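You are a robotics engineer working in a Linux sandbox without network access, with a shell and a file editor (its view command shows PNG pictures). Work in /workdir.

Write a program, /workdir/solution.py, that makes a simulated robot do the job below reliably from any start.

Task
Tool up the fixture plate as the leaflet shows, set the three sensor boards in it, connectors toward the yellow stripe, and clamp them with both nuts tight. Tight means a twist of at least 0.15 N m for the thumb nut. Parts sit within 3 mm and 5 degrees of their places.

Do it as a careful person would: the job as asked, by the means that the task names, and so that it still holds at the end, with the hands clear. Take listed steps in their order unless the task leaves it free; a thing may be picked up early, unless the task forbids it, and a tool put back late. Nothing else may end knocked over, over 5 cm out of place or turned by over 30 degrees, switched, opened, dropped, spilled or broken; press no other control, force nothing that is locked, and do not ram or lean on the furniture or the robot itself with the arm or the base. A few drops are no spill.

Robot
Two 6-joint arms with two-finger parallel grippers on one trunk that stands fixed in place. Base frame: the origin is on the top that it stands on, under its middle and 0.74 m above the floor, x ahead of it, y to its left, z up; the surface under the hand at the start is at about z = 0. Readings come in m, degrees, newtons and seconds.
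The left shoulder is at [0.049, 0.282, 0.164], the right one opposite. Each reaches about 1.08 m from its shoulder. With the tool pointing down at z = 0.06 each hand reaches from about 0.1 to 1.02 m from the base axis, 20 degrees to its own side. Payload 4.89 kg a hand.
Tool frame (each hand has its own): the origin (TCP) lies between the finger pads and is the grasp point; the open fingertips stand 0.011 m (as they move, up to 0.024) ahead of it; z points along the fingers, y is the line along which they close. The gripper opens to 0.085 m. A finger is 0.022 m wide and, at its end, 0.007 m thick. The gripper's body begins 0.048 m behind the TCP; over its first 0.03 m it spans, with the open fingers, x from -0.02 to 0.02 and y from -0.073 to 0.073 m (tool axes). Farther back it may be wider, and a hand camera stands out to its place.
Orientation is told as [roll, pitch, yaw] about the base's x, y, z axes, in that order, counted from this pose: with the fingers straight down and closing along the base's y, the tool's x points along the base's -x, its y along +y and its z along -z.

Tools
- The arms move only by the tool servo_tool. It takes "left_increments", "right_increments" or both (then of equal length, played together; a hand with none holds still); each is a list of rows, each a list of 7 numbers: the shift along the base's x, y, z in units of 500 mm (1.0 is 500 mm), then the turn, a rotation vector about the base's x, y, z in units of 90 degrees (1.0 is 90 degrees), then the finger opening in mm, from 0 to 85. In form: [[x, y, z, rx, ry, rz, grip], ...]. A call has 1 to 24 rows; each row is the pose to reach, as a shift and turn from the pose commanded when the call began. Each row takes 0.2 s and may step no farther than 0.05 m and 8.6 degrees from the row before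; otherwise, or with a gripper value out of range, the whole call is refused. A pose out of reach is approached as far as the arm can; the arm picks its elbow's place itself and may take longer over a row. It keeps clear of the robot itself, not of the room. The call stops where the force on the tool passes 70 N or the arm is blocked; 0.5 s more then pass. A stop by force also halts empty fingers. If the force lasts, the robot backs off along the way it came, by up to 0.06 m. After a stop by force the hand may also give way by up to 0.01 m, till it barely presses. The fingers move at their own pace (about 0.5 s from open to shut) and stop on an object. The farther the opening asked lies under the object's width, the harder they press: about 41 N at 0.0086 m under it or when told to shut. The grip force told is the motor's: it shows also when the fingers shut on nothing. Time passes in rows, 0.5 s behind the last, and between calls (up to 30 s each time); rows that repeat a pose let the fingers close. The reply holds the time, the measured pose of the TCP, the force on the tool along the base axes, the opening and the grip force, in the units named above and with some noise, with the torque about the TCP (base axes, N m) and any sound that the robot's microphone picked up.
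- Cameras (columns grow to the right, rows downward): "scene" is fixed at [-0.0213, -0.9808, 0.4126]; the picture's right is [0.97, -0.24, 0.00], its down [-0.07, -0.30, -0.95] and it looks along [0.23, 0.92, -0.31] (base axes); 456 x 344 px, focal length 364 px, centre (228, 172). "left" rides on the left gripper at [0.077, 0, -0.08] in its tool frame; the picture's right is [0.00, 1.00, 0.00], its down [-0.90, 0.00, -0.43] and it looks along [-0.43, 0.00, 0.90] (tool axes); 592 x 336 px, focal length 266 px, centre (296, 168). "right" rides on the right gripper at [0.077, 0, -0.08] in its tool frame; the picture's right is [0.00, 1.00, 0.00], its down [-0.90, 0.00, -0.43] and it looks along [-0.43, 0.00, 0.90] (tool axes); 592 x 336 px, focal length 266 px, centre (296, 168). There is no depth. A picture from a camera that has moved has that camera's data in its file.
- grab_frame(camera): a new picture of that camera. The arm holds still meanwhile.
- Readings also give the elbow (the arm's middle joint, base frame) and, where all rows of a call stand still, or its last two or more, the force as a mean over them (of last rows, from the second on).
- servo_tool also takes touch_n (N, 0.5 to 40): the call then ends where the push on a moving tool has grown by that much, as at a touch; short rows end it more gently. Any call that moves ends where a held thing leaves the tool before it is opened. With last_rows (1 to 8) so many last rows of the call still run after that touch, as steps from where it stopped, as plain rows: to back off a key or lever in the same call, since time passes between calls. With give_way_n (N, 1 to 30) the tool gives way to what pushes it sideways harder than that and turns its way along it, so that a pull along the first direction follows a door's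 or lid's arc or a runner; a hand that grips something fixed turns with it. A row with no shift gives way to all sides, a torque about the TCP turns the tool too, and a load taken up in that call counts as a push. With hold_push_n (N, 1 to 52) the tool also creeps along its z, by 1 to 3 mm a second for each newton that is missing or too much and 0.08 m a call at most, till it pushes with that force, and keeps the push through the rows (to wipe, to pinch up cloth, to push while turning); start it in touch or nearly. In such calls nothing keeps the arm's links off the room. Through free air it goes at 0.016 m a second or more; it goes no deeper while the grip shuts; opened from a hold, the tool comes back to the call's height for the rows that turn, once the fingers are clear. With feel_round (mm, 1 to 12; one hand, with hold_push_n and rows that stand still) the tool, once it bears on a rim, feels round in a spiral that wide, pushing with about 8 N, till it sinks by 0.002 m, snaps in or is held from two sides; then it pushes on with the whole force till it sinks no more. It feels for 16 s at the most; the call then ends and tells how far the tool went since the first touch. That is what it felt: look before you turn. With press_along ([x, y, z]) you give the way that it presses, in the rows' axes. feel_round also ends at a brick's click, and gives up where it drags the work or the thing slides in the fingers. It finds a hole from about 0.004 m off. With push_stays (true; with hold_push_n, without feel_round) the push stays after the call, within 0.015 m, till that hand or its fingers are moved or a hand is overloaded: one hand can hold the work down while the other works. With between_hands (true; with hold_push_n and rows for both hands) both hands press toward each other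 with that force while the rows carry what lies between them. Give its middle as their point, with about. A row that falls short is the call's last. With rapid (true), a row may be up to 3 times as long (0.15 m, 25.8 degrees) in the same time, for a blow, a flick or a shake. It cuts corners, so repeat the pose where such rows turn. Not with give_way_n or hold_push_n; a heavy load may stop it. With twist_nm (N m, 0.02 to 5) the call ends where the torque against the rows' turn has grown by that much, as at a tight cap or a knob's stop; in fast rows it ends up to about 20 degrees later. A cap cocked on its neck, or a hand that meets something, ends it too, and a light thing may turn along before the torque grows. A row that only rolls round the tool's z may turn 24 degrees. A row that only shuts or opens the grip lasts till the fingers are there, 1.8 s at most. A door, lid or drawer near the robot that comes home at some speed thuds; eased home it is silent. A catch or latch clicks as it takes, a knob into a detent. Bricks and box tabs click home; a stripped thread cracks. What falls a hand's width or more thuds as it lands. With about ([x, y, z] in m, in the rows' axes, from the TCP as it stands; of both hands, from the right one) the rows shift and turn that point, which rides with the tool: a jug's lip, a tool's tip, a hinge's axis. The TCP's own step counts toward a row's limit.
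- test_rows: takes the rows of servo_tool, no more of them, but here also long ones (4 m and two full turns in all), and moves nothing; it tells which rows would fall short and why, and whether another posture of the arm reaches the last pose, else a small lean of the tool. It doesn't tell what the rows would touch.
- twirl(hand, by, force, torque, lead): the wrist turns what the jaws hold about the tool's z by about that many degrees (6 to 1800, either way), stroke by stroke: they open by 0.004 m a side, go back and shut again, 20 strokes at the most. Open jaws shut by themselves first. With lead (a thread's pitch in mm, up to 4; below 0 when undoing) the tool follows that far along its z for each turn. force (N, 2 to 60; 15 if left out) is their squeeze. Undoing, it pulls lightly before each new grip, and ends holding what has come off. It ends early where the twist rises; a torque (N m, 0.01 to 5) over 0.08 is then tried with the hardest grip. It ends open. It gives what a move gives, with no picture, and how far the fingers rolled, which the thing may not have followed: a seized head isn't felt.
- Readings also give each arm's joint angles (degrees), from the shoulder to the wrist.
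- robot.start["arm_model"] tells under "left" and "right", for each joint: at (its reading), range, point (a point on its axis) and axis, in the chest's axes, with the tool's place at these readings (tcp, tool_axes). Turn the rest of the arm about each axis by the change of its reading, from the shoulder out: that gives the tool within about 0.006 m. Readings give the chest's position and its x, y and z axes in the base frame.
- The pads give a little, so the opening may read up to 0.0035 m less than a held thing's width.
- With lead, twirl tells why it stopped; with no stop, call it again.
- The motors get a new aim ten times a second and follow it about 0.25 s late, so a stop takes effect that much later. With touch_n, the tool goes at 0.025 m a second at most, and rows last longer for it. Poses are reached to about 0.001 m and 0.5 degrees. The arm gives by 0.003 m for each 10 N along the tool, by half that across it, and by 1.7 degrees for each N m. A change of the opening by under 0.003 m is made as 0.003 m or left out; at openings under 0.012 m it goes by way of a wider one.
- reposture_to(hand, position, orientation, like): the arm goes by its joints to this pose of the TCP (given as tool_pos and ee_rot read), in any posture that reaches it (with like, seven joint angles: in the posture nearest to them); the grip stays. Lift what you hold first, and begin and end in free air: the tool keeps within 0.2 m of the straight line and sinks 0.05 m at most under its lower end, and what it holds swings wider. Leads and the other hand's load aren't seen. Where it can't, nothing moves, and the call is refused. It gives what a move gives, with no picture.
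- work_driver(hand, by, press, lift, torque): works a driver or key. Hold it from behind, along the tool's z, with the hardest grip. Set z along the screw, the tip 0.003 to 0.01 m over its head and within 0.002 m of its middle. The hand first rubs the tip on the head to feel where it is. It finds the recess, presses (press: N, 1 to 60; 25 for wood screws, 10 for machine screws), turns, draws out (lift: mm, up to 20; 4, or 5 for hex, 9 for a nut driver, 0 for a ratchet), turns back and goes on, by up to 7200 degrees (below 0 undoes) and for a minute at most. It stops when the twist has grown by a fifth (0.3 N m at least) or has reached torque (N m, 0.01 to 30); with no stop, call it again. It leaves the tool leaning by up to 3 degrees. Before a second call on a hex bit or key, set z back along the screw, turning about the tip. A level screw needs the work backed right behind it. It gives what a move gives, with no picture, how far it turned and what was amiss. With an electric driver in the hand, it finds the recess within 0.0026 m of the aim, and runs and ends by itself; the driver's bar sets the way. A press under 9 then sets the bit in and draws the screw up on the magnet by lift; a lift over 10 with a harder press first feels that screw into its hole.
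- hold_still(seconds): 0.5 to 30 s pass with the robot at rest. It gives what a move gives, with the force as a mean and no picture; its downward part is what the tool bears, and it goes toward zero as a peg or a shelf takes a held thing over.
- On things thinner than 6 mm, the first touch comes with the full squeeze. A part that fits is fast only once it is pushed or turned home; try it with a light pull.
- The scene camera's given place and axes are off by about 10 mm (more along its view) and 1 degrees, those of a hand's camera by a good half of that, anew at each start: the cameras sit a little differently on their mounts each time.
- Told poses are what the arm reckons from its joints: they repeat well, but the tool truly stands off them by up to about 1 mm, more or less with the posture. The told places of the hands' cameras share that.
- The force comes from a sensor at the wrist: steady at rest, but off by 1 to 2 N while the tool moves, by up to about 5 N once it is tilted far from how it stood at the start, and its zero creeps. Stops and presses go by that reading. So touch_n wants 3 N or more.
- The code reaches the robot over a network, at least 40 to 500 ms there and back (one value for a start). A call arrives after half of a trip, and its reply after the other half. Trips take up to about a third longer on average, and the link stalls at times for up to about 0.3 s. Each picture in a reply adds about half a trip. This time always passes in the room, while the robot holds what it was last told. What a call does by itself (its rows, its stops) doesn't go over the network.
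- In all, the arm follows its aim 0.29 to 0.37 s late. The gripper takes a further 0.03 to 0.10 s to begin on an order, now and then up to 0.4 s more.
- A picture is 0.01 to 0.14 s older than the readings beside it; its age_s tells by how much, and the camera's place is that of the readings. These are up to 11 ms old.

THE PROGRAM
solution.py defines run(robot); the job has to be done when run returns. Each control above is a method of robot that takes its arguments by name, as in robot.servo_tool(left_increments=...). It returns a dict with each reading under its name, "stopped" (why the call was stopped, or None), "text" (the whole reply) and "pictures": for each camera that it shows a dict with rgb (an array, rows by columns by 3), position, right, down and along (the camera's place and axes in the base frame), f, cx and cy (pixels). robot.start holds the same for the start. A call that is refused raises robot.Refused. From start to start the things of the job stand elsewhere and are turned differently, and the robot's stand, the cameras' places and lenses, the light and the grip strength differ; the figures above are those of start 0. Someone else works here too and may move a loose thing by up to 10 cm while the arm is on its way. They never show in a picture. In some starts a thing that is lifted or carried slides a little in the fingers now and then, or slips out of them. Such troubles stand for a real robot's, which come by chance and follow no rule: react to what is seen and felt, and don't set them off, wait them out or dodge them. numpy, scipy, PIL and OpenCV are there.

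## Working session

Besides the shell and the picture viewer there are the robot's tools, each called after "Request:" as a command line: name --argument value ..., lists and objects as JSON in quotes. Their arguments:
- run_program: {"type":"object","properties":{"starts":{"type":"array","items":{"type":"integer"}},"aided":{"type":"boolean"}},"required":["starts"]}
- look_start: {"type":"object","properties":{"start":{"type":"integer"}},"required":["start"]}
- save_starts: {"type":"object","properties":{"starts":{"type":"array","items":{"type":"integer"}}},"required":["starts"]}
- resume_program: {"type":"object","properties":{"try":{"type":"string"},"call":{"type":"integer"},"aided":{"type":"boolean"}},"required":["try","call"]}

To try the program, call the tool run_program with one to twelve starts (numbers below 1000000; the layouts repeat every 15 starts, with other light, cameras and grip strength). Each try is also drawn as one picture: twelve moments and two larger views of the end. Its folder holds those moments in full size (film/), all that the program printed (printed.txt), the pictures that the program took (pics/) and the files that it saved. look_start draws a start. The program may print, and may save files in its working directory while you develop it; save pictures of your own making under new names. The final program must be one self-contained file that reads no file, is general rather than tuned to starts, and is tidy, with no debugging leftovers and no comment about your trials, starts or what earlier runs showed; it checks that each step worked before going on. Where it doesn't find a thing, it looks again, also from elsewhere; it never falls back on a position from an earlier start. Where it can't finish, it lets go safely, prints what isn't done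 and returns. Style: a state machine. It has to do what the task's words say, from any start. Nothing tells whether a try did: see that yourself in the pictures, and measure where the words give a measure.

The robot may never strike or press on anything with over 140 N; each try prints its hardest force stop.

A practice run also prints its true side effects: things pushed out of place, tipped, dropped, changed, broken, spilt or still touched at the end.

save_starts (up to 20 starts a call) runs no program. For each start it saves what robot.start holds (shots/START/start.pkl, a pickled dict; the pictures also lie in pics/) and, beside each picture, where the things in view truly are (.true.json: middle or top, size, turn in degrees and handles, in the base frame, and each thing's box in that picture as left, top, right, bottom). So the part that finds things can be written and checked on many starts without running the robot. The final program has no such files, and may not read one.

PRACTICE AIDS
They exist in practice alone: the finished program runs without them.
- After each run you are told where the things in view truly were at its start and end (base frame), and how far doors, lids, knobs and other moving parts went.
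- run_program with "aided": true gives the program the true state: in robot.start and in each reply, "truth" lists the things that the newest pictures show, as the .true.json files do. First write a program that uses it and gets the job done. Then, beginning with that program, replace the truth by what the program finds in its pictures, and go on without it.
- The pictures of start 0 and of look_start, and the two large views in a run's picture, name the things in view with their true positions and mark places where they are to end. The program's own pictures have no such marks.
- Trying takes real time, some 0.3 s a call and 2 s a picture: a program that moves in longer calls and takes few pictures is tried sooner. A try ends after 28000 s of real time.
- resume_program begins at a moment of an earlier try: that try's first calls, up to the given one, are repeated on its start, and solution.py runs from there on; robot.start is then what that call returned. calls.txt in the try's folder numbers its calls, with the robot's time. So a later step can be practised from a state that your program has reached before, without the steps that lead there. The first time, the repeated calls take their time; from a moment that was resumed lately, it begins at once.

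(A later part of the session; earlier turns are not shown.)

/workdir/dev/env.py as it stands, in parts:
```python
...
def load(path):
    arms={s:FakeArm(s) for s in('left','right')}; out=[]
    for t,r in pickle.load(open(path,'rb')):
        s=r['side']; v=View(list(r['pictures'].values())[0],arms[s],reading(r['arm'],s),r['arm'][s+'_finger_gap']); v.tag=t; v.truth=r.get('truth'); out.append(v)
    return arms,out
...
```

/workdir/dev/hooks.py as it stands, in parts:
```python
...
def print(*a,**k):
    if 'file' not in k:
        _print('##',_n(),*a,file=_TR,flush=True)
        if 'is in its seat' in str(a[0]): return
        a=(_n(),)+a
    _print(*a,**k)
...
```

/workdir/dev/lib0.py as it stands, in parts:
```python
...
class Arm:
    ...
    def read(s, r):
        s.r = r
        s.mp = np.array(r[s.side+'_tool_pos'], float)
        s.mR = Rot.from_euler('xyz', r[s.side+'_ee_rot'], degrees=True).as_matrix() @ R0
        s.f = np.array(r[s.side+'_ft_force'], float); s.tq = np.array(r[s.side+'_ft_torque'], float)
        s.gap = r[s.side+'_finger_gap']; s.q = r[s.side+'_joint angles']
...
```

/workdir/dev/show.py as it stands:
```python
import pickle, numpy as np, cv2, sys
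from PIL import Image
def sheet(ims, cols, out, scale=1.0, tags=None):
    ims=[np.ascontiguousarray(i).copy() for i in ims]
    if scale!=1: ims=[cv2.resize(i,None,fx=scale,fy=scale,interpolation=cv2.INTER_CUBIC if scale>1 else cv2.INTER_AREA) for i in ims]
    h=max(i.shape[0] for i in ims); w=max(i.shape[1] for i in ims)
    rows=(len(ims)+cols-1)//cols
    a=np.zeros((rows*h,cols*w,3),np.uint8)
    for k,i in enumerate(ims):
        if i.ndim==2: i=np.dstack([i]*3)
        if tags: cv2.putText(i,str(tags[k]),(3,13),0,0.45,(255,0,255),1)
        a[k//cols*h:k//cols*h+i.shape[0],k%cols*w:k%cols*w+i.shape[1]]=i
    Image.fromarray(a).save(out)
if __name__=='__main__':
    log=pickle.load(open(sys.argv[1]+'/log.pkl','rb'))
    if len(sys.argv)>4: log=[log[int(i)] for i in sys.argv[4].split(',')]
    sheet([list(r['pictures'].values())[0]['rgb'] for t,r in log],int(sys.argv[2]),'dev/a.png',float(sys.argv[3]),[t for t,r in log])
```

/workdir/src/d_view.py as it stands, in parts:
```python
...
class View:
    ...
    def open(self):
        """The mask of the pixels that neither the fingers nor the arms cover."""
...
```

```bash
cd /workdir; cat src/z_main.py
```

```text
# --------------------------------------------------------------------------------------
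# The job
# --------------------------------------------------------------------------------------

# Where the camera goes to survey the table: x, y toward the arm's own side, z, yaw and pitch.
SURVEY = ((0.20, 0.80, 0.48, 60, 25), (0.52, 0.58, 0.50, 0, 25), (0.61, 0.33, 0.45, 0, 22), (0.71, 0.08, 0.50, 130, 10),
          (0.50, 0.00, 0.50, 0, 25), (0.50, 0.28, 0.48, 0, 25), (0.28, 0.00, 0.46, 0, 25), (0.22, -0.10, 0.44, 0, 40),
          (0.28, 0.28, 0.48, 0, 25), (0.33, 0.60, 0.48, 0, 25))
# From where it views the plate to find its own place on the hand: reach, yaw and pitch.
CALIBRATION = ((0.30, 0, 20), (0.24, 0, -5), (0.26, -80, 0), (0.26, -150, 15), (0.26, -80, 25), (0.26, 70, 10),
               (0.33, -40, 10), (0.33, 30, 25))
WIDE = 0.085
TALLEST_LOOSE_PART = 0.025
MOST_SETBACKS, MOST_SEARCHES, MOST_LEADS, MOST_INSERTIONS = 16, 7, 3, 4
NUT_PITCH_MM, NUT_TORQUE = 1.0, 0.3


class Job:
    """The state machine: each state is a method that returns the next state, or None at the end."""

    def __init__(self, robot):
        self.robot = robot
        self.arms = [Arm(robot, "left"), Arm(robot, "right")]
        self.arms[0].other, self.arms[1].other = self.arms[1], self.arms[0]
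        self.world, self.views = None, []
        self.part, self.pick, self.goal, self.held = None, None, None, None
        self.refused, self.setbacks, self.audited = [], 0, True
        self.lost, self.searches, self.leads, self.dead_ends = [], 0, [], []

    def run(self):
        state = self.survey
        while state is not None:
            try:
                state = state()
            except (self.robot.Refused, np.linalg.LinAlgError) as error:
                self.setback(f"{state.__name__} failed: {error}")
                state = None if state == self.finish else self.finish if self.setbacks > 2 * MOST_SETBACKS else self.recover

    # ---- helpers -----------------------------------------------------------------------

    def setback(self, reason):
        self.setbacks += 1
        print(reason)

    def relief(self, *without):
        if self.world is None:
            return Relief(np.full(GRID_SIZE, Terrain.TALLEST, np.float32))
        return self.world.relief(*without, lowest=TALLEST_LOOSE_PART)

    def rest(self, arm):
        return distance(arm.aim, arm.rest) < 0.01 or travel(arm, arm.rest, self.relief())

    def go(self, arm, goal, opening=WIDE):
        """Takes an empty hand to a pose, with the other arm out of its way."""
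        if room_for(arm, [goal], self.relief(), other_at_rest=True)[0] < LEAST_ROOM or not self.rest(arm.other):
            return False
        self.arm, arm.opening = arm, opening
        return travel(arm, goal, self.relief())

    def tour(self, shift):
        views = []
        for arm in self.arms:
            for x, y, z, yaw, pitch in SURVEY:
                if self.go(arm, arm.viewing((x - shift, (y + shift) * arm.sign, z), 0.0, yaw * arm.sign, pitch)):
                    views.append(arm.look())
        return views

    def look_around(self, point, reach, count, yaw=0.0, pitch=5.0):
        """Views of a point from several sides; where there are too few, also from farther off and aslant."""
        views, ways = [], ((0.0, pitch), (0.1, pitch), (0.08, -20.0), (0.12, 55.0))
        for (back, lean), arm, more in itertools.product(ways, (self.arm, self.arm.other), (0, 180, 90, -90, 45, -135, -45, 135)):
            if len(views) < (min(count, 3) if back else count) and self.go(arm, arm.viewing(point, reach + back, yaw + more, lean)):
                views.append(arm.look())
        return views

    def confirmed(self, part, view):
        """Whether that view, or else a closer one from another side, shows the part in its seat."""
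        return (sits(self.world, part, part.frame, view)
                or any(sits(self.world, part, part.frame, closer) for closer in self.look_around(part.middle, 0.17, 2, 90.0)))

    def holding(self):
        return self.held is not None and -0.005 < self.arm.gap - self.pick.grip.width < 0.003

    def lower(self, target, force, stride=0.0025, beyond=0.0):
        """Moves the hand down to a pose, or that far beyond it, but no farther than until it presses on something.

        Returns how far above the pose it ends. An early stop is tried again, as it may be a false one.
        """
        for _ in range(2):
            self.arm.move(raised(target, -beyond), stride, touch_n=force)
            if self.arm.tool[2, 3] - target[2, 3] < 0.002:
                break
        return self.arm.tool[2, 3] - target[2, 3]

    def is_in(self, target):
        """Whether the held part has gone into its seat, where the hand would be at target; a nut, onto its thread."""
        if not self.holding():
            return False
        if self.part.kind == "nut":
            return self.thread_takes()
        height = self.arm.tool[2, 3] - target[2, 3]
        return -0.004 < height < 0.002 or (height < self.goal.seat.entry and sits(self.world, self.part, self.goal.frame, self.arm.look()))

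    def thread_takes(self):
        """Turns the nut a little way onto its stud; returns whether it then holds against a light pull."""
        arm = self.arm
        arm.move(raised(arm.aim, 0.006), 0.003)
        arm.move(raised(arm.aim, -0.012), 0.002, touch_n=6.0)
        start, height, turned = arm.aim, arm.tool[2, 3], arm.aim @ turn("z", 112)
        arm.follow([raised(start, -0.15 * MM * k) @ turn("z", 14 * k) for k in range(1, 9)])
        arm.follow([raised(turned, 0.0035)] * 4)
        taken = self.holding() and arm.tool[2, 3] < height + 0.0015
        arm.move(turned if taken else raised(start, 0.002))
        return taken

    def twirl(self):
        """Turns the nut under the hand until it is tight; returns whether it got so."""
        for _ in range(6):
            self.arm.note(self.robot.twirl(hand=self.arm.side, by=1800, force=15, torque=NUT_TORQUE, lead=NUT_PITCH_MM))
            if self.arm.stopped:
                return "twist" in self.arm.stopped
        return False

    def let_go(self, opening, way=UP):
        self.held, self.arm.opening = None, opening
        self.arm.follow([raised(self.arm.aim, 0.5 * MM)] * 4)
        self.arm.move(pose(HOVER * way) @ self.arm.aim, 0.015)

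    def lose(self, part):
        """Takes a part off the list of known things, to be searched for."""
        if part.seat is not None:
            part.seat.part, part.seat.tight, part.seat = None, False, None
        self.world.parts.remove(part)
        self.lost.append(part)
        return self.choose

    def book(self, part, seat):
        """Notes that a part is in a seat."""
        part.seat, seat.part = seat, part
        print(f"A {part.kind} is in its seat.")

    def missing(self):
        counts = collections.Counter(seat.kind for seat in self.world.open_seats())
        return counts - collections.Counter(part.kind for part in self.world.loose())

    # ---- states: getting to know the table -----------------------------------------------

    def survey(self):
        self.views += self.tour(0.04 * self.setbacks)
        plate = find_plate(self.views)
        if plate is None:
            self.setback("The fixture plate was not seen.")
            return self.survey if self.setbacks < 3 else self.finish
        self.world = World(plate)
        self.world.learn(self.views)
        return self.calibrate

    def calibrate(self):
        for arm in (self.arm, self.arm.other):
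            if arm.plate is None:
                goals = [arm.viewing(self.world.plate[:3, 3], reach + 0.03 * self.setbacks, yaw * arm.sign, pitch)
                         for reach, yaw, pitch in CALIBRATION]
                views = list(itertools.islice((arm.look() for goal in goals if self.go(arm, goal)), 6))
                arm.plate = calibrate(arm, views, self.world.plate)
                self.views += views
        if all(arm.plate is not None for arm in self.arms):
            return self.take_stock
        self.setback("A camera's place on its hand could not be measured.")
        return self.calibrate if self.setbacks < 3 else self.finish

    def take_stock(self):
        first, second = (arm.plate for arm in self.arms)
        self.world = world = World(levelled(nudged(first, difference(second, first) / 2), PLATE_TOP))
        world.first_views, self.setbacks = self.views, 0
        for view in self.views:
            view.forget()
        world.learn(self.views)
        for kind, frame in find_parts(self.views, self.missing(), world.plate, [], world.table()):
            if self.missing()[kind]:
                world.parts.append(Part(kind, frame))
        world.learn()
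        return self.choose

    def inspect(self):
        """Measures a part, and the room around it, from several sides."""
        part = self.part
        count, pitch = (2, 25.0) if part.kind == "bar" else (3, 0.0)
        views = self.look_around(part.middle, 0.24, count, yaw_of(part.frame), pitch)
        frame = measure_loose(self.world, part, views) if views else part.frame
        if frame is None:
            self.setback(f"A {part.kind} is not where it was.")
            return self.lose(part)
        part.frame, part.inspected = frame, True
        self.world.learn(views)
        return self.choose

    def search(self):
        """Looks for a missing part: in turn where it was last seen, all over the table, and closely about the plate."""
        world, kind = self.world, self.lost[0].kind if self.lost else self.world.open_seats()[0].kind
        rounds, stage = divmod(self.searches if self.lost else 3 * self.searches + 1, 3)
        if self.searches >= MOST_SEARCHES:
            print(f"A {kind} was not found.")
            return self.finish
        self.searches += 1
        if stage == 0:
            area = around(self.lost[0].middle, 0.24)
            views = self.look_around(self.lost[0].middle, 0.38 if kind == "bar" else 0.30, 4, 40.0 * rounds, 15.0)
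        elif stage == 1:
            area, views = world.whole_table(), self.tour(0.02 * (rounds % 3))
        else:
            area = footprint([(PLATE, world.plate)], 0.08)
            views = [view for y in (-0.09, 0.09) for view in self.look_around(apply(world.plate, (0, y, 0)), 0.24, 4, 40.0 * rounds, 35.0)]
        locator = Locator(world, kind, views)
        leads = [(found.evidence + locator.bonus(found.frame), Part(kind, found.frame)) for found in locator.sightings(area, 8)]
        if stage == 1:
            leads += [(locator.refined(frame, spread(MM, 1.0)).evidence + locator.BARE, Part(kind, frame))
                      for _, frame in find_parts(views, {kind: 1}, world.plate, world.things()[1:], world.table())]
        leads.sort(key=lambda lead: -lead[0] / (1 + 2 * sum(np.linalg.norm(lead[1].middle - point) < 0.02 for point in self.dead_ends)))
        self.leads = [part for _, part in leads[:MOST_LEADS + stage % 2]]
        return self.choose

    def examine(self):
        """Looks closely at a place where the missing part may lie, to learn whether and how it does."""
        world, part = self.world, self.leads.pop(0)
        reach, yaw = 0.30 if part.kind == "bar" else 0.20, 40.0 * len(self.dead_ends)
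        views = self.look_around(part.middle, reach, 3, yaw, 28.0) + self.look_around(part.middle, reach, 2, yaw + 90.0, 0.0)
        located = Locator(world, part.kind, views).pose_near(part.middle) if views else None
        part.frame = part.frame if located is None else located
        seat = None if located is None else world.seat_at(part.kind, located)
        measured = measure_loose(world, part, views) if views and seat is None else None
        if located is None and (measured is None or world.knows(part.kind, measured)):
            self.dead_ends.append(part.middle)
            return self.choose
        part.frame, part.inspected = located if measured is None else measured, True
        world.parts.append(part)
        world.learn(views)
        if seat is not None:
            self.book(part, seat)
        self.lost, self.searches, self.leads, self.dead_ends = self.lost[1:], 0, [], []
        return self.choose

    # ---- states: moving a part -----------------------------------------------------------

    def choose(self):
        """Finds what is lost, clears the plate of strays, checks the work so far, and else takes the leaflet's next step."""
        world = self.world
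        strays = [part for part in world.loose() if part.on_plate]
        if self.setbacks > MOST_SETBACKS:
            return self.finish
        if self.leads:
            return self.examine
        if self.lost:
            return self.search
        if not strays and not self.audited:
            return self.audit
        if not world.open_seats():
            return self.retighten
        parts = strays or world.loose(world.open_seats()[0].kind)
        return self.plan(parts) if parts else self.search

    def plan(self, parts):
        """Settles which of the parts to move, how and where to; returns the state that begins it."""
        world, arms = self.world, (self.arm, self.arm.other)
        unseen = [part for part in parts if not part.inspected]
        in_the_way = [] if unseen else world.neighbours(parts)
        for method, movable in ((Planner.to_seat, parts), (Planner.aside, parts), (Planner.aside, in_the_way)):
            plans = [plan for part in movable if (plan := method(Planner(world, part, self.refused), arms))]
            if plans:
                _, self.pick, self.goal = min(plans, key=lambda plan: plan[0])
                self.arm, self.part = self.pick.arm, self.pick.part
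                doubtful = self.part.kind == "bar" or (self.part.kind == "board" and self.part.frame[2, 3] > 0.005)
                return self.inspect if doubtful and not self.part.inspected else self.approach
        if unseen:
            self.part = unseen[0]
            return self.inspect
        self.setback(f"No way was found to take the next {parts[0].kind}.")
        again, self.refused = world.venture(parts, arms) or bool(self.refused), []
        return self.choose if again else self.finish

    def approach(self):
        pick, part = self.pick, self.part
        tool = pick.frame @ pick.grip.tool
        if not self.go(pick.arm, pose(HOVER * part.up) @ tool, pick.opening):
            self.refused.append((pick.arm, tool))
            self.setback(f"The {pick.arm.side} hand did not get to a {part.kind}.")
            return self.choose
        views = [self.arm.look()]
        frame = measure_loose(self.world, part, views)
        if frame is None and part.inspected and Locator(self.world, part.kind, views, (part,)).still_at(part.frame):
            return self.grasp
        if frame is None:
            self.setback(f"A {part.kind} does not show under the hand.")
            return self.lose(part)
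        shift, part.frame = frame @ inverse(part.frame), frame
        self.pick = pick._replace(frame=shift @ pick.frame)
        if part.kind == "bar" and (distance(shift @ tool, tool) > 0.002 or angle_between(shift @ tool, tool) > 1.0):
            self.setback("The bar has been moved.")
            return self.inspect
        return self.grasp if distance(shift @ tool, tool) < 0.004 and angle_between(shift @ tool, tool) < 5.0 else self.choose

    def grasp(self):
        arm, pick, part = self.arm, self.pick, self.part
        tool = pick.frame @ pick.grip.tool
        arm.move(pose(0.6 * HOVER * part.up) @ tool, 0.01)
        if self.lower(tool, 7.0, 0.004) < 0.003:
            arm.grip(0.0)
            self.held = inverse(pick.grip.tool)
            if self.holding():
                return self.carry
        self.setback(f"A {part.kind} was not gripped.")
        self.refused.append((arm, tool))
        self.let_go(pick.opening, part.up)
        self.leads = [part]
        return self.lose(part)

    def carry(self):
        arm, pick, part = self.arm, self.pick, self.part
        start, load = arm.aim, apply(self.held, part.shape.skin(0.008))
        if pick.way_out.any():
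            arm.move(pose(pick.way_out + MM * UP) @ arm.aim, 0.004)
        arm.move(pose(0.015 * part.up) @ arm.aim, 0.008)
        planner = Planner(self.world, part, self.refused)
        more = (planner.seats(arm, pick.grip, start) if self.goal.seat else
                planner.places_aside(arm, pick.grip, start, Part(part.kind, self.goal.frame).upward))
        for self.goal in itertools.chain([self.goal], itertools.islice(more, 6)):
            tool = self.goal.frame @ pick.grip.tool
            hover = raised(tool, 0.014 + (self.goal.seat.entry if self.goal.seat else 0.0))
            if self.holding() and travel(arm, hover, self.relief(part), load) and self.holding():
                return self.insert if self.goal.seat else self.set_down
            if not self.holding():
                return self.dropped
            self.refused.append((arm, tool))
        self.setback(f"No way was found to carry a {part.kind}.")
        return self.recover

    def insert(self):
        """Aims by sight and lowers the part; where it stands up on a rim, feels round for the way in."""
        arm, part, seat, on_rim = self.arm, self.part, self.goal.seat, False
        for _ in range(MOST_INSERTIONS):
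            view = arm.look()
            self.held = measure_held(part, self.held, view, height_known=on_rim)
            others = self.world.things(part) + [(part.shape, view.tool @ self.held)]
            target = plate_offset(self.world, view, others) @ self.goal.frame @ inverse(self.held)
            arm.move(raised(target, seat.entry + 0.005), 0.005)
            self.lower(raised(target, seat.entry * (part.kind == "nut")), 5.0 if part.kind == "board" else 8.0, beyond=0.007)
            done = self.is_in(target)
            if self.holding() and not done:
                arm.follow([arm.aim] * 2, hold_push_n=9.0, feel_round=4.0)
                done = self.is_in(target)
            if not self.holding():
                return self.dropped
            if done:
                return self.screw_down if part.kind == "nut" else self.release
            height = arm.tool[2, 3] - target[2, 3]
            print(f"A {part.kind} stopped {height / MM:.1f} mm above its seat.")
            on_rim = height > seat.entry - 0.003 and part.kind != "nut"
            arm.move(raised(arm.aim, 0.014 + max(0.0, seat.entry - height)), 0.004)
            self.held = pose((0.0, 0.0, on_rim * (height - seat.entry))) @ self.held
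        self.setback(f"A {part.kind} did not go into its seat.")
        return self.recover

    def screw_down(self):
        seated = self.goal.frame @ inverse(self.held)
        self.goal.seat.tight = self.twirl() and self.arm.tool[2, 3] < seated[2, 3] + 0.003
        return self.release

    def release(self):
        self.let_go(self.goal.opening)
        return self.verify

    def verify(self):
        part, seat = self.part, self.goal.seat
        part.frame = self.goal.frame
        if not (seat.tight or self.confirmed(part, self.arm.look())):
            self.setback(f"A {part.kind} is not in its seat.")
            return self.lose(part)
        self.book(part, seat)
        self.setbacks, self.refused, self.audited = 0, [], bool(self.world.open_seats(part.kind))
        return self.choose

    def audit(self):
        """Checks that every seated part that can be seen is still in its seat."""
        world, self.audited = self.world, True
        for view in self.look_around(world.plate[:3, 3], 0.23, 1, yaw_of(world.plate), 20.0):
            for part in [seat.part for seat in reversed(world.seats) if seat.part is not None]:
                in_sight = view.shows(apply(part.frame, part.shape.skin(0.005)), world.things(part)[1:]).mean() > 0.45
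                if in_sight and not self.confirmed(part, view):
                    self.setback(f"A {part.kind} has left its seat.")
                    self.lose(part)
        return self.choose

    def set_down(self):
        """Puts the held part on the table, to be looked at afresh."""
        self.setback(f"A {self.part.kind} is set down to be taken again.")
        self.lower(self.goal.frame @ self.pick.grip.tool, 4.0, 0.002, 0.004)
        self.let_go(self.goal.opening)
        self.part.frame, self.leads = self.goal.frame, [self.part]
        return self.lose(self.part)

    def dropped(self):
        self.setback(f"A {self.part.kind} slipped out of the fingers.")
        self.part.frame = levelled(self.arm.tool @ self.held, 0.01)
        self.let_go(self.pick.opening)
        self.audited = not any(seat.part for seat in self.world.seats)
        return self.lose(self.part)

    def recover(self):
        """Sets down what the hand holds, to begin afresh."""
        if self.world is None or not self.world.first_views:
            return self.finish
        if self.held is None:
            return self.choose
        arm, part, grip = self.arm, self.part, self.pick.grip
        load, upward = apply(self.held, part.shape.skin(0.008)), Part(part.kind, arm.tool @ self.held).upward
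        goals = Planner(self.world, part, self.refused).places_aside(arm, grip, arm.tool, upward)
        for self.goal in itertools.islice(goals, 10):
            if self.holding() and travel(arm, raised(self.goal.frame @ grip.tool, 0.012), self.relief(part), load):
                return self.set_down
        if not self.holding():
            return self.dropped
        self.goal = Goal(raised(arm.tool @ self.held, -apply(arm.tool, load)[:, 2].min()), None, self.pick.opening, 0.0)
        return self.set_down

    # ---- states: the end -----------------------------------------------------------------

    def retighten(self):
        """The second nut may have drawn the bar away from the first, so both are tried again."""
        grip = seating_grips("nut")[0]
        for seat in self.world.seats[-2:]:
            part, planner = seat.part, Planner(self.world, seat.part, self.refused)
            ways = ((arm, goal) for arm in (self.arm, self.arm.other) for goal in itertools.islice(planner.seats(arm, grip, arm.aim), 3))
            for arm, goal in ways:
                tool = raised(goal.frame, part.frame[2, 3] - goal.frame[2, 3]) @ grip.tool
                if self.go(arm, raised(tool, HOVER), goal.opening):
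                    seat.tight = self.lower(tool, 7.0, 0.004) < 0.003 and self.twirl()
                    self.let_go(goal.opening)
                    break
            if not seat.tight:
                self.setback("A nut is not tight.")
                self.leads = [part]
                return self.lose(part)
        return self.finish

    def finish(self):
        for arm in (self.arm, self.arm.other):
            self.rest(arm)
        seats = leaflet_steps() if self.world is None else self.world.seats
        undone = collections.Counter(f"{seat.kind} not set" if seat.part is None else "nut not tight"
                                     for seat in seats if seat.part is None or (seat.kind == "nut" and not seat.tight))
        print("Not done: " + ", ".join(f"{count} x {what}" for what, count in undone.items()) if undone else "The job is done.")


def run(robot):
    Job(robot).run()
```

```bash
cd /workdir; cat dev/hooks.py dev/rec.py dev/tr.py dev/at.py dev/rerun.py dev/sub.py; cat dev/env.py; cat dev/loc2.py
```

```text
import time as _time, pickle as _pickle
np.set_printoptions(precision=2,suppress=True,linewidth=200)
def fmt(T): return '(%.1f %.1f %.1f|y%.1f t%.1f)'%(*(T[:3,3]*1000),yaw_of(T),tilt_of(T))
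def _d(a,b):
    d=difference(a,b); return '[%.1f %.1f %.1f|%.1f %.1f %.1f]'%(*(d[:3]*1000),*np.degrees(d[3:]))
_TR=open('trace.txt','w'); _JOB=[]
def _n():
    return len(getattr(_JOB[0].robot,'log',[])) if _JOB else 0
def trace(*a): print(_n(),*a,file=_TR,flush=True)
_print=print
def print(*a,**k):
    if 'file' not in k:
        _print('##',_n(),*a,file=_TR,flush=True)
        if 'is in its seat' in str(a[0]): return
        a=(_n(),)+a
    _print(*a,**k)
def _state(name):
    f=getattr(Job,name)
    @functools.wraps(f)
    def g(self):
        if not _JOB: _JOB.append(self)
        t=_time.process_time(); r=f(self); t=_time.process_time()-t; s=''
        if name=='choose' and r.__name__ in('approach','inspect') and self.pick and self.pick.part is self.part:
            p,q=self.pick,self.goal; s='%s %s %s w%d o%d lean%d c%d+%d -> %s %s'%(p.part.kind,fmt(p.part.frame),p.arm.side,p.grip.width*1000,p.opening*1000,tilt_of(p.frame@p.grip.tool@DOWN),p.cost,q.cost,'SEAT' if q.seat else 'ASIDE',fmt(q.frame))
            if not q.seat and r.__name__=='approach': _print(_n(),s)
        if name in('grasp','carry','insert','screw_down','set_down'): s='gap %.1f F %s %s'%(self.arm.gap*1000,self.arm.force,self.arm.stopped or '')
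        if name=='search': s=' '.join('%s%s'%(p.kind,fmt(p.frame)) for p in self.leads)
        if name=='examine': s='dead end' if self.dead_ends else '%s%s'%(self.world.parts[-1].kind,fmt(self.world.parts[-1].frame)); _print(_n(),'examine',s)
        if name in('take_stock',): s=' '.join('%s%s'%(p.kind,fmt(p.frame)) for p in self.world.loose())
        if name=='take_stock': _pickle.dump(({a.side:a.mount for a in self.arms},{a.side:a.plate for a in self.arms}),open('cal.pkl','wb'))
        trace(name,'%.1fs'%t if t>1 else '',s); return r
    setattr(Job,name,g)
for _k in 'survey calibrate take_stock search examine inspect choose approach grasp carry insert release screw_down verify set_down dropped recover retighten audit finish'.split(): _state(_k)
_FITS=[]; _DEPTH=[]
_fi=Fit.__init__
def _fit_init(self,*a,**k):
    _fi(self,*a,**k); _FITS.append((self.support,self.count,self.frame)); del _FITS[:-40]
Fit.__init__=_fit_init
def _sup(frame=None):
    c=[f for f in _FITS if frame is not None and np.allclose(f[2],frame,atol=1e-7)] or _FITS
    f=max(c,key=lambda f:f[0],default=(0,0)); return 'sup %.2f n %d'%f[:2]
def _wrapf(name,show):
    f=globals()[name]
    def g(*a,**k):
        _FITS.clear(); _DEPTH.append(1); r=f(*a,**k); _DEPTH.pop()
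        if not _DEPTH: trace('   ',name,show(r,*a,**k))
        _FITS.clear(); return r
    globals()[name]=g
_wrapf('measure_loose',lambda r,w,p,v:'%d views %s %s'%(len(v),_sup(r),'NONE' if r is None else _d(r,p.frame)))
_wrapf('plate_offset',lambda r,w,v,l:'%s %s'%(_sup(),_d(r@w.plate,w.plate)))
_wrapf('measure_held',lambda r,p,h,v,height_known=False:'%s %s'%(_sup(v.tool@r),_d(r,h)))
_wrapf('sits',lambda r,w,p,pl,v:'%s %s %s'%(r,_sup(),_d(max(_FITS,key=lambda f:f[0])[2],pl)))
_lower=Job.lower
def _low(self,target,*a,**k):
    r=_lower(self,target,*a,**k); trace('    lower',_d(self.arm.tool,target),self.arm.force,(self.arm.stopped or '')[:30]); return r
Job.lower=_low

_follow=Arm.follow
def _fol(self,targets,**o):
    a=self.tool; r=_follow(self,targets,**o)
    if 'feel_round' in o: trace('    feel',_d(self.tool,a),self.force,{k:v for k,v in self.robot.log[-1][2].items() if not k.startswith(('left','right','chest')) and k not in('text','truth','pictures')})
    return r
Arm.follow=_fol

_sg=Locator.sightings
def _sgs(self,area,*a):
    r=_sg(self,area,*a); trace('    sightings',len(self.views),'views',' | '.join('%.0f/%.2f %s'%(q.evidence,q.agreement,fmt(q.frame)) for q in r[:4])); return r
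Locator.sightings=_sgs
_tt=Job.thread_takes
def _tts(self):
    r=_tt(self); trace('    thread',r,[ (x[2][self.arm.side+'_tool_pos'][2],x[2][self.arm.side+'_ft_force'][2]) for x in self.robot.log[-5:]]); return r
Job.thread_takes=_tts

import pickle as _pk, traceback as _tb
class _Rec:
    def __init__(s, robot):
        s._r=robot; s.start=robot.start; s.Refused=robot.Refused; s.log=[('start',{},robot.start)]
    def __getattr__(s, name):
        f=getattr(s._r,name)
        def call(**kw):
            try: r=f(**kw)
            except s.Refused as e:
                s.log.append((name,kw,{'refused':str(e)})); print('REFUSED',name,e); raise
            s.log.append((name,kw,r)); return r
        return call
_run=run
def run(robot):
    rec=_Rec(robot)
    try: _run(rec)
    finally: _pk.dump(rec.log,open('log.pkl','wb'))
"""tr.py run first last: the trace between two calls, short"""
import sys,glob,re
d=sorted(glob.glob('/workdir/runs/'+sys.argv[1]+'*'))[0]; a,b=int(sys.argv[2]),int(sys.argv[3]) if len(sys.argv)>3 else 10**6
for l in open(d+'/trace.txt'):
    n=int(l.replace('##','').split()[0]); l=l.rstrip()
    if a<=n<=b and not re.search(r'sits True|(choose|approach|release|verify|dropped|inspect|audit)\s*$',l): print(re.sub(r'stopped in row \d+ \(\w+ hand\):?','stop',l).replace('the force on the tool changed by as much as was asked','').split('; the commanded')[0][:300])
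"""helpers: world at a call of a run (needs the code to be unchanged up to there), or from truth"""
exec(open('/workdir/dev/env.py').read())
def views_of(name,a,b):
    d=sorted(glob.glob('/workdir/runs/'+name+'*'))[0]; mounts,PP=pickle.load(open(d+'/cal.pkl','rb'))
    log,arms,V=replay(d+'/log.pkl',mounts,b+1)
    for s in arms: arms[s].plate=PP[s]
    P=levelled(nudged(PP['left'],difference(PP['right'],PP['left'])/2),PLATE_TOP)
    return P,[v for v in V if v.call<90],[v for v in V if a<v.call<=b]
"""Feeds a logged run's replies to the current code: python3 dev/rerun.py runs/X [last call]"""
import sys,pickle,os,glob,numpy as np
d=os.path.abspath(sorted(glob.glob('/workdir/runs/'+sys.argv[1]+'*'))[0]); LOG=pickle.load(open(d+'/log.pkl','rb')); os.chdir('/tmp')
exec(open('/workdir/dev/env.py').read()); exec(compile(open('/workdir/src/z_main.py').read(),'z_main','exec')); exec(compile(open('/workdir/dev/hooks.py').read(),'hooks','exec'))
class Done(Exception): pass
class Player:
    class Refused(Exception): pass
    def __init__(s,last): s.start=LOG[0][2]; s.log=[LOG[0]]; s.last=last
    def __getattr__(s,name):
        def call(**kw):
            if len(s.log)>=min(s.last,len(LOG)): raise Done('end')
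            n,k,r=LOG[len(s.log)]
            if n!=name or set(k)!=set(kw): raise Done('diverged at %d: %s vs logged %s'%(len(s.log),name,n))
            s.log.append(LOG[len(s.log)])
            if 'refused' in r: raise s.Refused(r['refused'])
            return r
        return call
job=Job(Player(int(sys.argv[2]) if len(sys.argv)>2 else 10**9))
try: job.run()
except Done as e: _print(e)
def sub(p,a,b):
    p='/workdir/src/'+[f for f in __import__('os').listdir('/workdir/src') if f.startswith(p)][0]
    s=open(p).read(); assert s.count(a)==1,(p,a,s.count(a)); open(p,'w').write(s.replace(a,b))
import pickle, sys, glob, json, time
sys.path.insert(0,'/workdir/dev')
from show import sheet
for _f in sorted(glob.glob('/workdir/src/[a-y]_*.py')): exec(compile(open(_f).read(),_f,'exec'))
np.set_printoptions(precision=4,suppress=True,linewidth=200)
NOMINAL=pose((0.077,0,-0.08),Rotation.from_euler('xyz',[-25.5,0,90],degrees=True).as_matrix())
class FakeArm:
    def __init__(s,side): s.side=side; s.mount=NOMINAL.copy(); s.table_colour=np.float32([100,140,170])
def reading(a,s): return pose(a[s+'_tool_pos'],Rotation.from_euler('xyz',a[s+'_ee_rot'],degrees=True).as_matrix())@DOWN
def load(path):
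    arms={s:FakeArm(s) for s in('left','right')}; out=[]
    for t,r in pickle.load(open(path,'rb')):
        s=r['side']; v=View(list(r['pictures'].values())[0],arms[s],reading(r['arm'],s),r['arm'][s+'_finger_gap']); v.tag=t; v.truth=r.get('truth'); out.append(v)
    return arms,out
def draw(view,shape,frame,scale=5,size=None,others=(),width=2.5):
    m=Matches(view,shape,frame,width,others); px=view.project(apply(frame,m.edges[:,:3]))[0]
    allp=view.project(apply(frame,shape.skin(1)))[0]
    c=(allp.min(0)+allp.max(0))/2; h=(allp.max(0)-allp.min(0))/2+8 if size is None else np.array(size)/2
    o=c-h; W=(2*h*scale).astype(int)
    im=cv2.warpAffine(view.rgb,np.array([[scale,0,-o[0]*scale],[0,scale,-o[1]*scale]],float),tuple(W),flags=cv2.INTER_CUBIC)
    for p,f,s in zip(px,m.found,m.strength):
        cv2.circle(im,tuple(((p-o)*scale).round().astype(int)),1,(0,255,0),-1)
        if s>3: cv2.circle(im,tuple(((f-o)*scale).round().astype(int)),1,(255,0,255),-1)
    return im
def fmt(T): return '(%.1f %.1f %.1f | yaw %.2f tilt %.2f)'%(*(T[:3,3]*1000),yaw_of(T),tilt_of(T))
def loadlog(run,mounts=None):
    path=sorted(glob.glob(f'/workdir/runs/{run}*/log.pkl'))[0] if not str(run).endswith('.pkl') else run
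    log=pickle.load(open(path,'rb')); arms={s:FakeArm(s) for s in('left','right')}; V=[]; last=log[0][2]
    if mounts:
        for s in arms: arms[s].mount=mounts[s]
    for i,(n,kw,r) in enumerate(log):
        if 'left_tool_pos' in r: last=r
        if n=='grab_frame' and kw['camera'] in arms:
            s=kw['camera']; v=View(r['pictures'][s],arms[s],reading(last,s),last[s+'_finger_gap']); v.call=i; v.truth=r.get('truth'); v.reply=last; V.append(v)
    return log,arms,V
M0=pickle.load(open('/workdir/data/mount0.pkl','rb'))
KIND={'support pin':'pin','stop block':'block','sensor board':'board','spacer sleeve':'sleeve','hold-down bar':'bar','thumb nut':'nut'}
class Replay:
    class Refused(Exception): pass
    def __init__(s,start): s.start=start
def replay(path,mounts=None,upto=None):
    log=pickle.load(open(path,'rb')); rb=Replay(log[0][2]); arms={s:Arm(rb,s) for s in('left','right')}
    arms['left'].other,arms['right'].other=arms['right'],arms['left']; V=[]
    for s in arms:
        if mounts: arms[s].mount=mounts[s]
    last=log[0][2]
    for i,(n,kw,r) in enumerate(log[:upto]):
        if 'left_tool_pos' in r:
            last=r
            for a in arms.values(): a.note(r)
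        if n=='grab_frame' and kw['camera'] in arms:
            rb.grab_frame=lambda camera,r=r: r
            v=arms[kw['camera']].look(); v.call=i; v.truth=r.get('truth'); v.reply=last; V.append(v)
    return log,arms,V
def layout(L):
    d=sorted(p for p in glob.glob(f'/workdir/runs/0[12][019]_start{L}/cal.pkl'))[-1][:-7]
    mounts,PP=pickle.load(open(d+'cal.pkl','rb')); log,arms,V=replay(d+'log.pkl',mounts)
    truth=[]
    for t in [t for v in V for t in v.truth or []]+json.load(open('/workdir/data/truth.json'))[str(L)]:
        if not any(u['name']==t['name'] and np.linalg.norm(np.subtract(u['centre'],t['centre']))<0.004 for u in truth): truth.append(t)
    P=flat(*((PP['left']+PP['right'])/2)[:2,3],PLATE_TOP,(yaw_of(PP['left'])+yaw_of(PP['right']))/2)
    return arms,V,P,truth
def hmap(H):
    im=cv2.applyColorMap((np.sqrt(H/0.29)*255).astype(np.uint8),cv2.COLORMAP_TURBO)[...,::-1]; return np.ascontiguousarray(im)
def terr(kind,T,u):
    c=apply(T,[0,0,u['size'][2]/2 if kind!='board' else 0.0063]); d=(c-np.array(u['centre']))*1000
    return d, 0 if kind in ROUND else wrap(yaw_of(T)-u['yaw']-90,180 if kind=='bar' else 360), tilt_of(T)-u['tilt']
def tryrun(name):
    d=sorted(glob.glob('/workdir/runs/'+name+'*'))[0]; mounts,PP=pickle.load(open(d+'/cal.pkl','rb'))
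    log,arms,V=replay(d+'/log.pkl',mounts); return log,arms,{v.call+1:v for v in V},PP
def tframe(u):
    kind=KIND[u['name']]; return flat(*u['centre'],u['yaw']+90)@pose((0,0,-(u['size'][2]/2 if kind!='board' else 0.0063)))
def tnear(v,kind,p):
    c=[u for u in v.truth or [] if KIND.get(u['name'])==kind]
    return min(c,key=lambda u:np.linalg.norm(np.subtract(u['centre'],p))) if c else None
def crop(v,shape,frame,scale=5,half=32,others=()):
    im=draw(v,shape,frame,scale,(2*half,2*half),others); return im
def unpack(p,PP=None):
    a=FakeArm(p['side']); a.mount=p['mount']; a.plate=PP and PP[p['side']]
    v=View(dict(rgb=p['rgb'],f=p['f'],cx=p['c'][0],cy=p['c'][1]),a,p['tool'],p['gap'],p['bulk']); v.balance=p['balance']; v.call=p['call']; return v
def cut(v,p,half=0.04,size=150,im=None):
    px,d=v.project(np.array(p,float)); s=size/2/(half*v.focal/d)
    return cv2.warpAffine(v.rgb if im is None else im,np.array([[s,0,size/2-px[0]*s],[0,s,size/2-px[1]*s]]),(size,size),flags=cv2.INTER_CUBIC)
def light_world(L):
    """arms and world of a layout without its pictures"""
    import os
    path=f'/workdir/data/light{L}.pkl'
    if not os.path.exists(path):
        WW=pickle.load(open('/workdir/data/worlds.pkl','rb')); arms,V,P,truth=layout(L); w=World(P); w.parts=[Part(k,f) for k,f in WW[L][1]]; w.learn(V)
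        pickle.dump((arms['left'].robot.start,{s:a.mount for s,a in arms.items()},P,WW[L][1],w.scenery,w.table()),open(path,'wb'))
    start,mounts,P,parts,scenery,table=pickle.load(open(path,'rb')); rb=Replay(start); A=[Arm(rb,s) for s in('left','right')]; A[0].other,A[1].other=A[1],A[0]
    for a in A: a.mount=mounts[a.side]; a.plate=P; a.angles=a.kinematics.joints(a.rest); a.aim=a.tool=a.rest
    w=World(P); w.parts=[Part(k,f) for k,f in parts]; w.scenery=scenery; w.table=lambda: table
    return A,w
"""pose_near + aside on the drop samples"""
src=open('/workdir/dev/loc.py').read(); import sys; args=sys.argv[1:]; sys.argv=['x','close']
exec(src[:src.index('for i in [int')])
A,_=light_world(0)
for i in map(int,args):
    s=S[i]; w=world_for(s); kind=s['kind']; c=np.array(s['truth']['centre']); V=[unpack(p) for p in s['close']]; t=time.time()
    F=Locator(w,kind,V).pose_near(c+rng.normal(0,0.004,3)); t1=time.time()-t
    if F is None: print(i,kind,'NONE'); continue
    part=Part(kind,F); m=measure_loose(w,part,V); w.parts.append(part)
    for q in w.parts:
        if q is not part and q.on_plate:
            seat=w.seat_at(q.kind,q.frame)
            if seat: seat.part,q.seat=q,seat
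    t=time.time(); P=Planner(w,part,[]); plan=P.to_seat(A) or P.aside(A)
    d='NO PLAN'
    if plan:
        _,pick,goal=plan; d='%s w%d o%d lean%d c%d+%d -> %s %s'%(pick.arm.side,pick.grip.width*1000,pick.opening*1000,tilt_of(pick.frame@pick.grip.tool@DOWN),pick.cost,goal.cost,'SEAT' if goal.seat else '',Part(kind,goal.frame).upward)
    print(i,kind,'t%d'%s['truth']['tilt'],'%.0fs'%t1,'e',(part.middle-c)*1000,'tilt %.0f'%tilt_of(F),part.upward,'plate' if part.on_plate else '', 'meas' if m is not None else '', '%.0fs'%(time.time()-t),d,flush=True)
```

```bash
cd /workdir; nproc; python3 dev/tr.py 026_start36 365 400 | cut -c1-220; echo ------; python3 dev/tr.py 026_start34 325 352 | cut -c1-220
```

```text
2
365     measure_held sup 0.85 n 23 [0.3 0.0 0.2|-0.0 -0.3 0.0]
365     plate_offset sup 0.98 n 80 [-0.2 -0.2 0.0|0.0 0.0 -0.1]
367     lower [0.7 -0.4 -0.3|0.2 -0.2 0.2] [0.  0.6 0.7] stop
367 insert  gap 18.1 F [0.  0.6 0.7] stop 
## 370 A sleeve is in its seat.
372 audit 1.1s
372 choose  bar (50.3 -208.5 0.0|y169.4 t0.0) left w22 o32 lean0 c2+0 -> SEAT (304.6 -90.6 58.0|y179.9 t0.0)
376     measure_loose 2 views sup 0.84 n 279 [0.6 -0.4 0.0|-0.0 0.0 -0.1]
376 choose  bar (50.9 -208.9 0.1|y169.3 t0.0) left w22 o32 lean0 c4+0 -> SEAT (304.6 -90.6 58.0|y179.9 t0.0)
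379     measure_loose 1 views sup 0.90 n 89 [0.1 -0.0 0.0|-0.0 0.0 0.0]
381     lower [0.0 -0.1 0.4|0.1 0.1 -0.0] [0.  0.1 0.1]
382 grasp  gap 22.1 F [-0.1  2.   1. ]
386 carry  gap 22.1 F [ 0.1 22.3 10.4]
387     measure_held sup 0.36 n 26 [0.0 0.0 0.0|0.0 0.0 0.0]
387     plate_offset sup 0.97 n 70 [0.3 -0.9 0.0|0.0 0.0 -0.1]
390     lower [0.4 5.5 7.9|1.0 -0.1 0.1] [ 0.4  1.6 -1.9] stop
391     sits False sup 0.84 n 46 [0.6 0.5 6.2|5.4 1.4 -0.0]
392     feel [-2.4 8.1 -0.1|-0.2 -0.0 1.2] [-1.4 -3.8  7.5] {'stopped': None, 'time_s': 917.4, 'the left tool went since the first touch': [-0.0028, 0.0081, 0.0001]}
393     sits False sup 0.90 n 50 [-1.3 0.3 5.2|5.4 -2.6 0.9]
## 393 A bar stopped 7.8 mm above its seat.
395     measure_held sup 0.89 n 48 [2.1 0.1 0.1|-0.0 4.3 0.1]
395     plate_offset sup 0.96 n 66 [-0.2 -0.9 0.0|0.0 0.0 -0.2]
398     lower [0.6 0.2 19.8|0.2 -0.1 0.1] [-0.2 -0.1 -1.9] stop
399     sits False sup 0.88 n 47 [0.3 -0.7 19.1|-0.3 0.5 -0.1]
400     feel [-0.3 1.3 -12.3|4.0 0.4 0.2] [-0.2  0.4  0.1] {'stopped': 'stop it sank and bears again, or is held from two sides
------
## 327 A sleeve is in its seat.
330 audit 1.1s
330 choose  bar (252.9 -332.5 0.0|y91.9 t0.0) left w22 o27 lean0 c46+3 -> SEAT (304.9 -140.4 58.0|y180.0 t0.0)
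334     measure_loose 2 views sup 0.97 n 260 [0.4 1.4 0.0|-0.0 -0.0 -0.6]
334 choose  bar (253.3 -331.0 0.0|y91.2 t0.0) left w22 o27 lean0 c46+3 -> SEAT (304.9 -140.4 58.0|y180.0 t0.0)
338     measure_loose 1 views sup 0.95 n 93 [0.0 -0.4 0.0|-0.0 0.0 -0.0]
340     lower [0.7 -0.1 0.0|-0.1 -0.1 0.1] [ 0.   0.6 -0.4]
341 grasp  gap 22.0 F [-0.5  0.3 -0.4]
344 carry  gap 24.5 F [-9.3  0.3  2.4]
345     measure_held sup 0.15 n 8 [0.0 0.0 0.0|0.0 0.0 0.0]
345     plate_offset sup 0.93 n 67 [0.6 -0.1 0.0|0.0 0.0 -0.4]
348     lower [-3.0 1.7 9.6|-0.7 0.9 -2.6] [-4.  -0.9 -2.6] stop
349     sits False sup 0.18 n 10 [0.9 0.0 0.6|-0.3 0.7 -2.3]
350     feel [-1.5 1.2 -0.3|-0.2 -1.6 -2.5] [ 0.9  1.  -2.1] {'stopped': 'stop it sank and bears again, or is held from two sides
351     sits False sup 0.21 n 11 [0.6 0.4 3.7|-1.1 0.1 -3.2]
## 351 A bar stopped 9.3 mm above its seat.
```

```bash
cd /workdir; cat > /tmp/a.py <<'E'
exec(open('/workdir/dev/env.py').read())
ims=[]
for name,rng in (('026_start36',range(378,402)),('026_start34',range(337,356))):
    log=pickle.load(open(f'/workdir/runs/{name}/log.pkl','rb'))
    for i in rng:
        n,kw,r=log[i]
        if n=='grab_frame':
            ims.append(r['pictures'][kw['camera']]['rgb']); print(i,'pic')
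        elif n=='servo_tool':
            rows=np.array(kw['left_increments']); print(i,len(rows),'last',rows[-1,:3]*500,rows[-1,3:6]*90,rows[-1,6],'pos',np.array(r['left_tool_pos'])*1000,r['left_ee_rot'],'F',r['left_ft_force'],'T',r['left_ft_torque'],r['left_finger_gap'],[ (k,v) for k,v in r.items() if 'sound' in k or 'heard' in k])
        else: print(i,n)
from PIL import Image
a=ims[:4]; print(len(ims))
Image.fromarray(np.vstack([np.hstack(ims[k:k+2]) for k in (0,2,len(ims)-6,len(ims)-4)])).save('/tmp/a.png')
E
python3 /tmp/a.py
```

```text
378 pic
379 2 last [  0.1346  -0.0632 -19.9695] [-0.0152 -0.014   0.0229] 32.0 pos [  44.3 -242.3   58.7] [-0.1, 0.1, -100.7] F [-0.1, 0.5, -0.2] T [-0.06, -0.01, 0.01] 0.0319 []
380 8 last [  0.0508  -0.0211 -30.0378] [-0.0237 -0.0107  0.    ] 32.0 pos [  44.7 -242.4   28.8] [-0.1, 0.0, -100.7] F [0.0, 0.1, 0.1] T [0.0, 0.0, 0.02] 0.0319 []
381 1 last [0. 0. 0.] [0. 0. 0.] 0.0 pos [  44.7 -242.3   28.8] [0.0, 0.0, -100.6] F [-0.1, 2.0, 1.0] T [-0.11, -0.06, 0.04] 0.0221 []
382 2 last [ 0.0017  0.012  15.    ] [0. 0. 0.] 0.0 pos [  44.4 -242.2   42.8] [-0.1, -0.1, -100.7] F [0.1, 0.9, -3.0] T [-0.2, 0.02, 0.0] 0.0221 []
383 20 last [ 71.4171  30.5259 285.5683] [ 0.0135 -0.0094  3.0305] 0.0 pos [ 115.9 -212.1  329. ] [0.0, 0.1, -97.8] F [-0.4, 0.3, -2.7] T [-0.1, -0.07, 0.01] 0.0221 []
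384 20 last [ 188.5614   87.1817 -163.5912] [ 0.0198 -0.0065  7.5943] 0.0 pos [ 305.  -125.3  165.9] [0.1, -0.2, -90.2] F [0.1, 0.2, -1.5] T [-0.2, -0.02, 0.01] 0.0221 []
385 3 last [ -0.053    0.0875 -45.0728] [0.0258 0.0128 0.0137] 0.0 pos [ 305.5 -118.9  123.1] [0.1, 0.9, -90.2] F [0.1, 22.3, 10.4] T [0.17, 0.07, -0.05] 0.0221 []
386 pic
387 2 last [ 0.1594 -1.5709 -9.3367] [-0.1095  0.0126 -0.1195] 0.0 pos [ 305.7 -119.7  112.3] [0.1, 1.2, -90.1] F [0.9, 24.4, 7.5] T [0.19, 0.04, 0.02] 0.0221 []
388 13 last [ -0.098   -0.6744 -32.1124] [-0.1396  0.012  -0.0145] 0.0 pos [ 305.2 -120.    94.2] [0.1, 1.1, -90.1] F [-0.3, 2.2, -1.4] T [-0.14, -0.04, 0.01] 0.0221 []
389 6 last [ -0.0457  -0.3145 -14.9755] [-0.0651  0.0056 -0.0068] 0.0 pos [ 305.3 -120.    94.2] [0.1, 1.0, -90.1] F [0.4, 1.6, -1.9] T [-0.1, 0.05, 0.02] 0.0221 []
390 pic
391 2 last [0. 0. 0.] [0. 0. 0.] 0.0 pos [ 302.9 -111.9   94.1] [0.1, 0.8, -88.9] F [-1.4, -3.8, 7.5] T [0.14, 0.01, -0.01] 0.0221 []
392 pic
393 7 last [ 0.      0.     26.2342] [0. 0. 0.] 0.0 pos [ 303.2 -110.2  116.8] [0.0, 0.8, -88.9] F [0.0, 0.2, -2.8] T [-0.15, -0.01, 0.02] 0.0221 []
394 pic
395 4 last [  1.0905 -15.1482  -2.8645] [-5.1079 -0.0292 -1.229 ] 0.0 pos [ 304.4 -125.4  114.2] [0.2, -4.1, -90.0] F [-0.1, 0.7, -2.6] T [-0.21, 0.0, 0.02] 0.0221 []
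396 13 last [ -0.0607  -0.0143 -32.0472] [-0.1018  0.1025 -0.071 ] 0.0 pos [ 305.  -125.7  109. ] [0.1, -4.2, -90.0] F [-0.3, 0.5, -1.7] T [-0.18, -0.05, 0.01] 0.0221 []
397 11 last [ -0.051   -0.012  -26.8974] [-0.0854  0.086  -0.0596] 0.0 pos [ 304.9 -125.2  108.9] [0.1, -4.1, -90.0] F [-0.2, -0.1, -1.9] T [-0.09, -0.05, 0.01] 0.0221 []
398 pic
399 2 last [0. 0. 0.] [0. 0. 0.] 0.0 pos [ 304.6 -123.9   96.6] [-0.3, -0.1, -89.8] F [-0.2, 0.4, 0.1] T [0.21, 0.04, 0.12] 0.0221 []
400 pic
401 7 last [ 0.      0.     26.5038] [0. 0. 0.] 0.0 pos [ 305.1 -124.3  123.1] [-0.2, -0.3, -89.8] F [0.2, 0.5, -3.2] T [-0.19, 0.03, 0.01] 0.0221 []
337 pic
338 3 last [ -0.02    -0.4487 -20.0535] [ 0.0136  0.0173 -0.0111] 27.999999999999996 pos [ 219.5 -331.4   57.6] [0.0, 0.1, -178.7] F [-0.1, 0.4, -0.2] T [-0.05, -0.01, 0.01] 0.0276 []
339 8 last [ -0.0297  -0.1117 -29.8919] [-0.0008  0.0155 -0.0086] 27.999999999999996 pos [ 220.  -332.3   28.4] [0.1, 0.1, -178.7] F [0.0, 0.6, -0.4] T [-0.08, 0.0, 0.01] 0.0276 []
340 1 last [0. 0. 0.] [0. 0. 0.] 0.0 pos [ 220.  -332.3   28.6] [0.1, 0.1, -178.7] F [-0.5, 0.3, -0.4] T [-0.05, -0.13, -0.03] 0.022 []
341 2 last [ 0.0037  0.001  15.    ] [0. 0. 0.] 0.0 pos [ 219.8 -331.8   42.8] [0.1, 0.0, -178.7] F [-0.5, 0.6, -2.7] T [-0.07, -0.01, 0.0] 0.022 []
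342 20 last [ 71.897  117.5403  91.5409] [ 0.0196  0.0044 67.5917] 0.0 pos [ 291.3 -214.8  134.7] [-0.1, 0.0, -111.3] F [-0.5, 0.7, -2.5] T [-0.14, -0.04, 0.01] 0.0223 []
343 8 last [ 13.617   40.2717 -14.4983] [ 0.0018 -0.0141 21.1405] 0.0 pos [ 301.5 -175.2  122. ] [-1.1, -0.7, -91.8] F [-9.3, 0.3, 2.4] T [-0.46, 0.69, -0.9] 0.0245 []
344 pic
345 2 last [ 0.7976  0.0376 -9.2072] [ 0.0844 -0.1385 -0.1419] 0.0 pos [ 302.8 -173.8  113.8] [-1.0, -0.5, -91.7] F [-8.7, 3.7, 4.6] T [-0.41, 0.64, -0.86] 0.0245 []
346 13 last [  0.2945  -0.0747 -32.2921] [ 0.057  -0.1195  0.1543] 0.0 pos [ 302.5 -173.2   96.1] [-0.7, -0.4, -92.5] F [-5.1, -0.6, -2.0] T [-0.18, 0.14, -0.5] 0.0232 []
347 7 last [  0.1532  -0.0388 -16.7926] [ 0.0297 -0.0622  0.0802] 0.0 pos [ 302.3 -172.7   95.9] [-0.9, -0.7, -93.0] F [-4.0, -0.9, -2.6] T [-0.13, 0.15, -0.59] 0.0229 []
348 pic
349 2 last [0. 0. 0.] [0. 0. 0.] 0.0 pos [ 300.8 -171.5   95.6] [0.7, -0.8, -95.5] F [0.9, 1.0, -2.1] T [-0.15, -0.09, -0.07] 0.022 []
350 pic
351 7 last [ 0.      0.     24.7342] [0. 0. 0.] 0.0 pos [ 300.7 -171.7  120.3] [0.6, -0.8, -95.4] F [-0.1, 0.6, -2.5] T [-0.15, 0.0, 0.0] 0.022 []
352 pic
353 2 last [ 4.5088 -2.9587 -5.8799] [0.0673 0.6574 5.9135] 0.0 pos [ 305.2 -174.9  113.6] [-0.1, -0.7, -89.8] F [-0.1, 0.7, -1.8] T [-0.17, -0.01, 0.01] 0.022 []
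354 13 last [  0.0199   0.1153 -31.7173] [-0.0205 -0.0307  0.0924] 0.0 pos [ 305.5 -174.5  108.1] [-0.1, -1.1, -89.9] F [-0.1, 0.4, -2.0] T [-0.13, -0.02, 0.01] 0.022 []
355 11 last [  0.0161   0.0933 -25.6622] [-0.0166 -0.0248  0.0748] 0.0 pos [ 305.6 -174.3  107.8] [-0.3, -0.8, -89.4] F [-0.1, 0.7, -2.1] T [-0.14, 0.03, -0.02] 0.022 []
12
```

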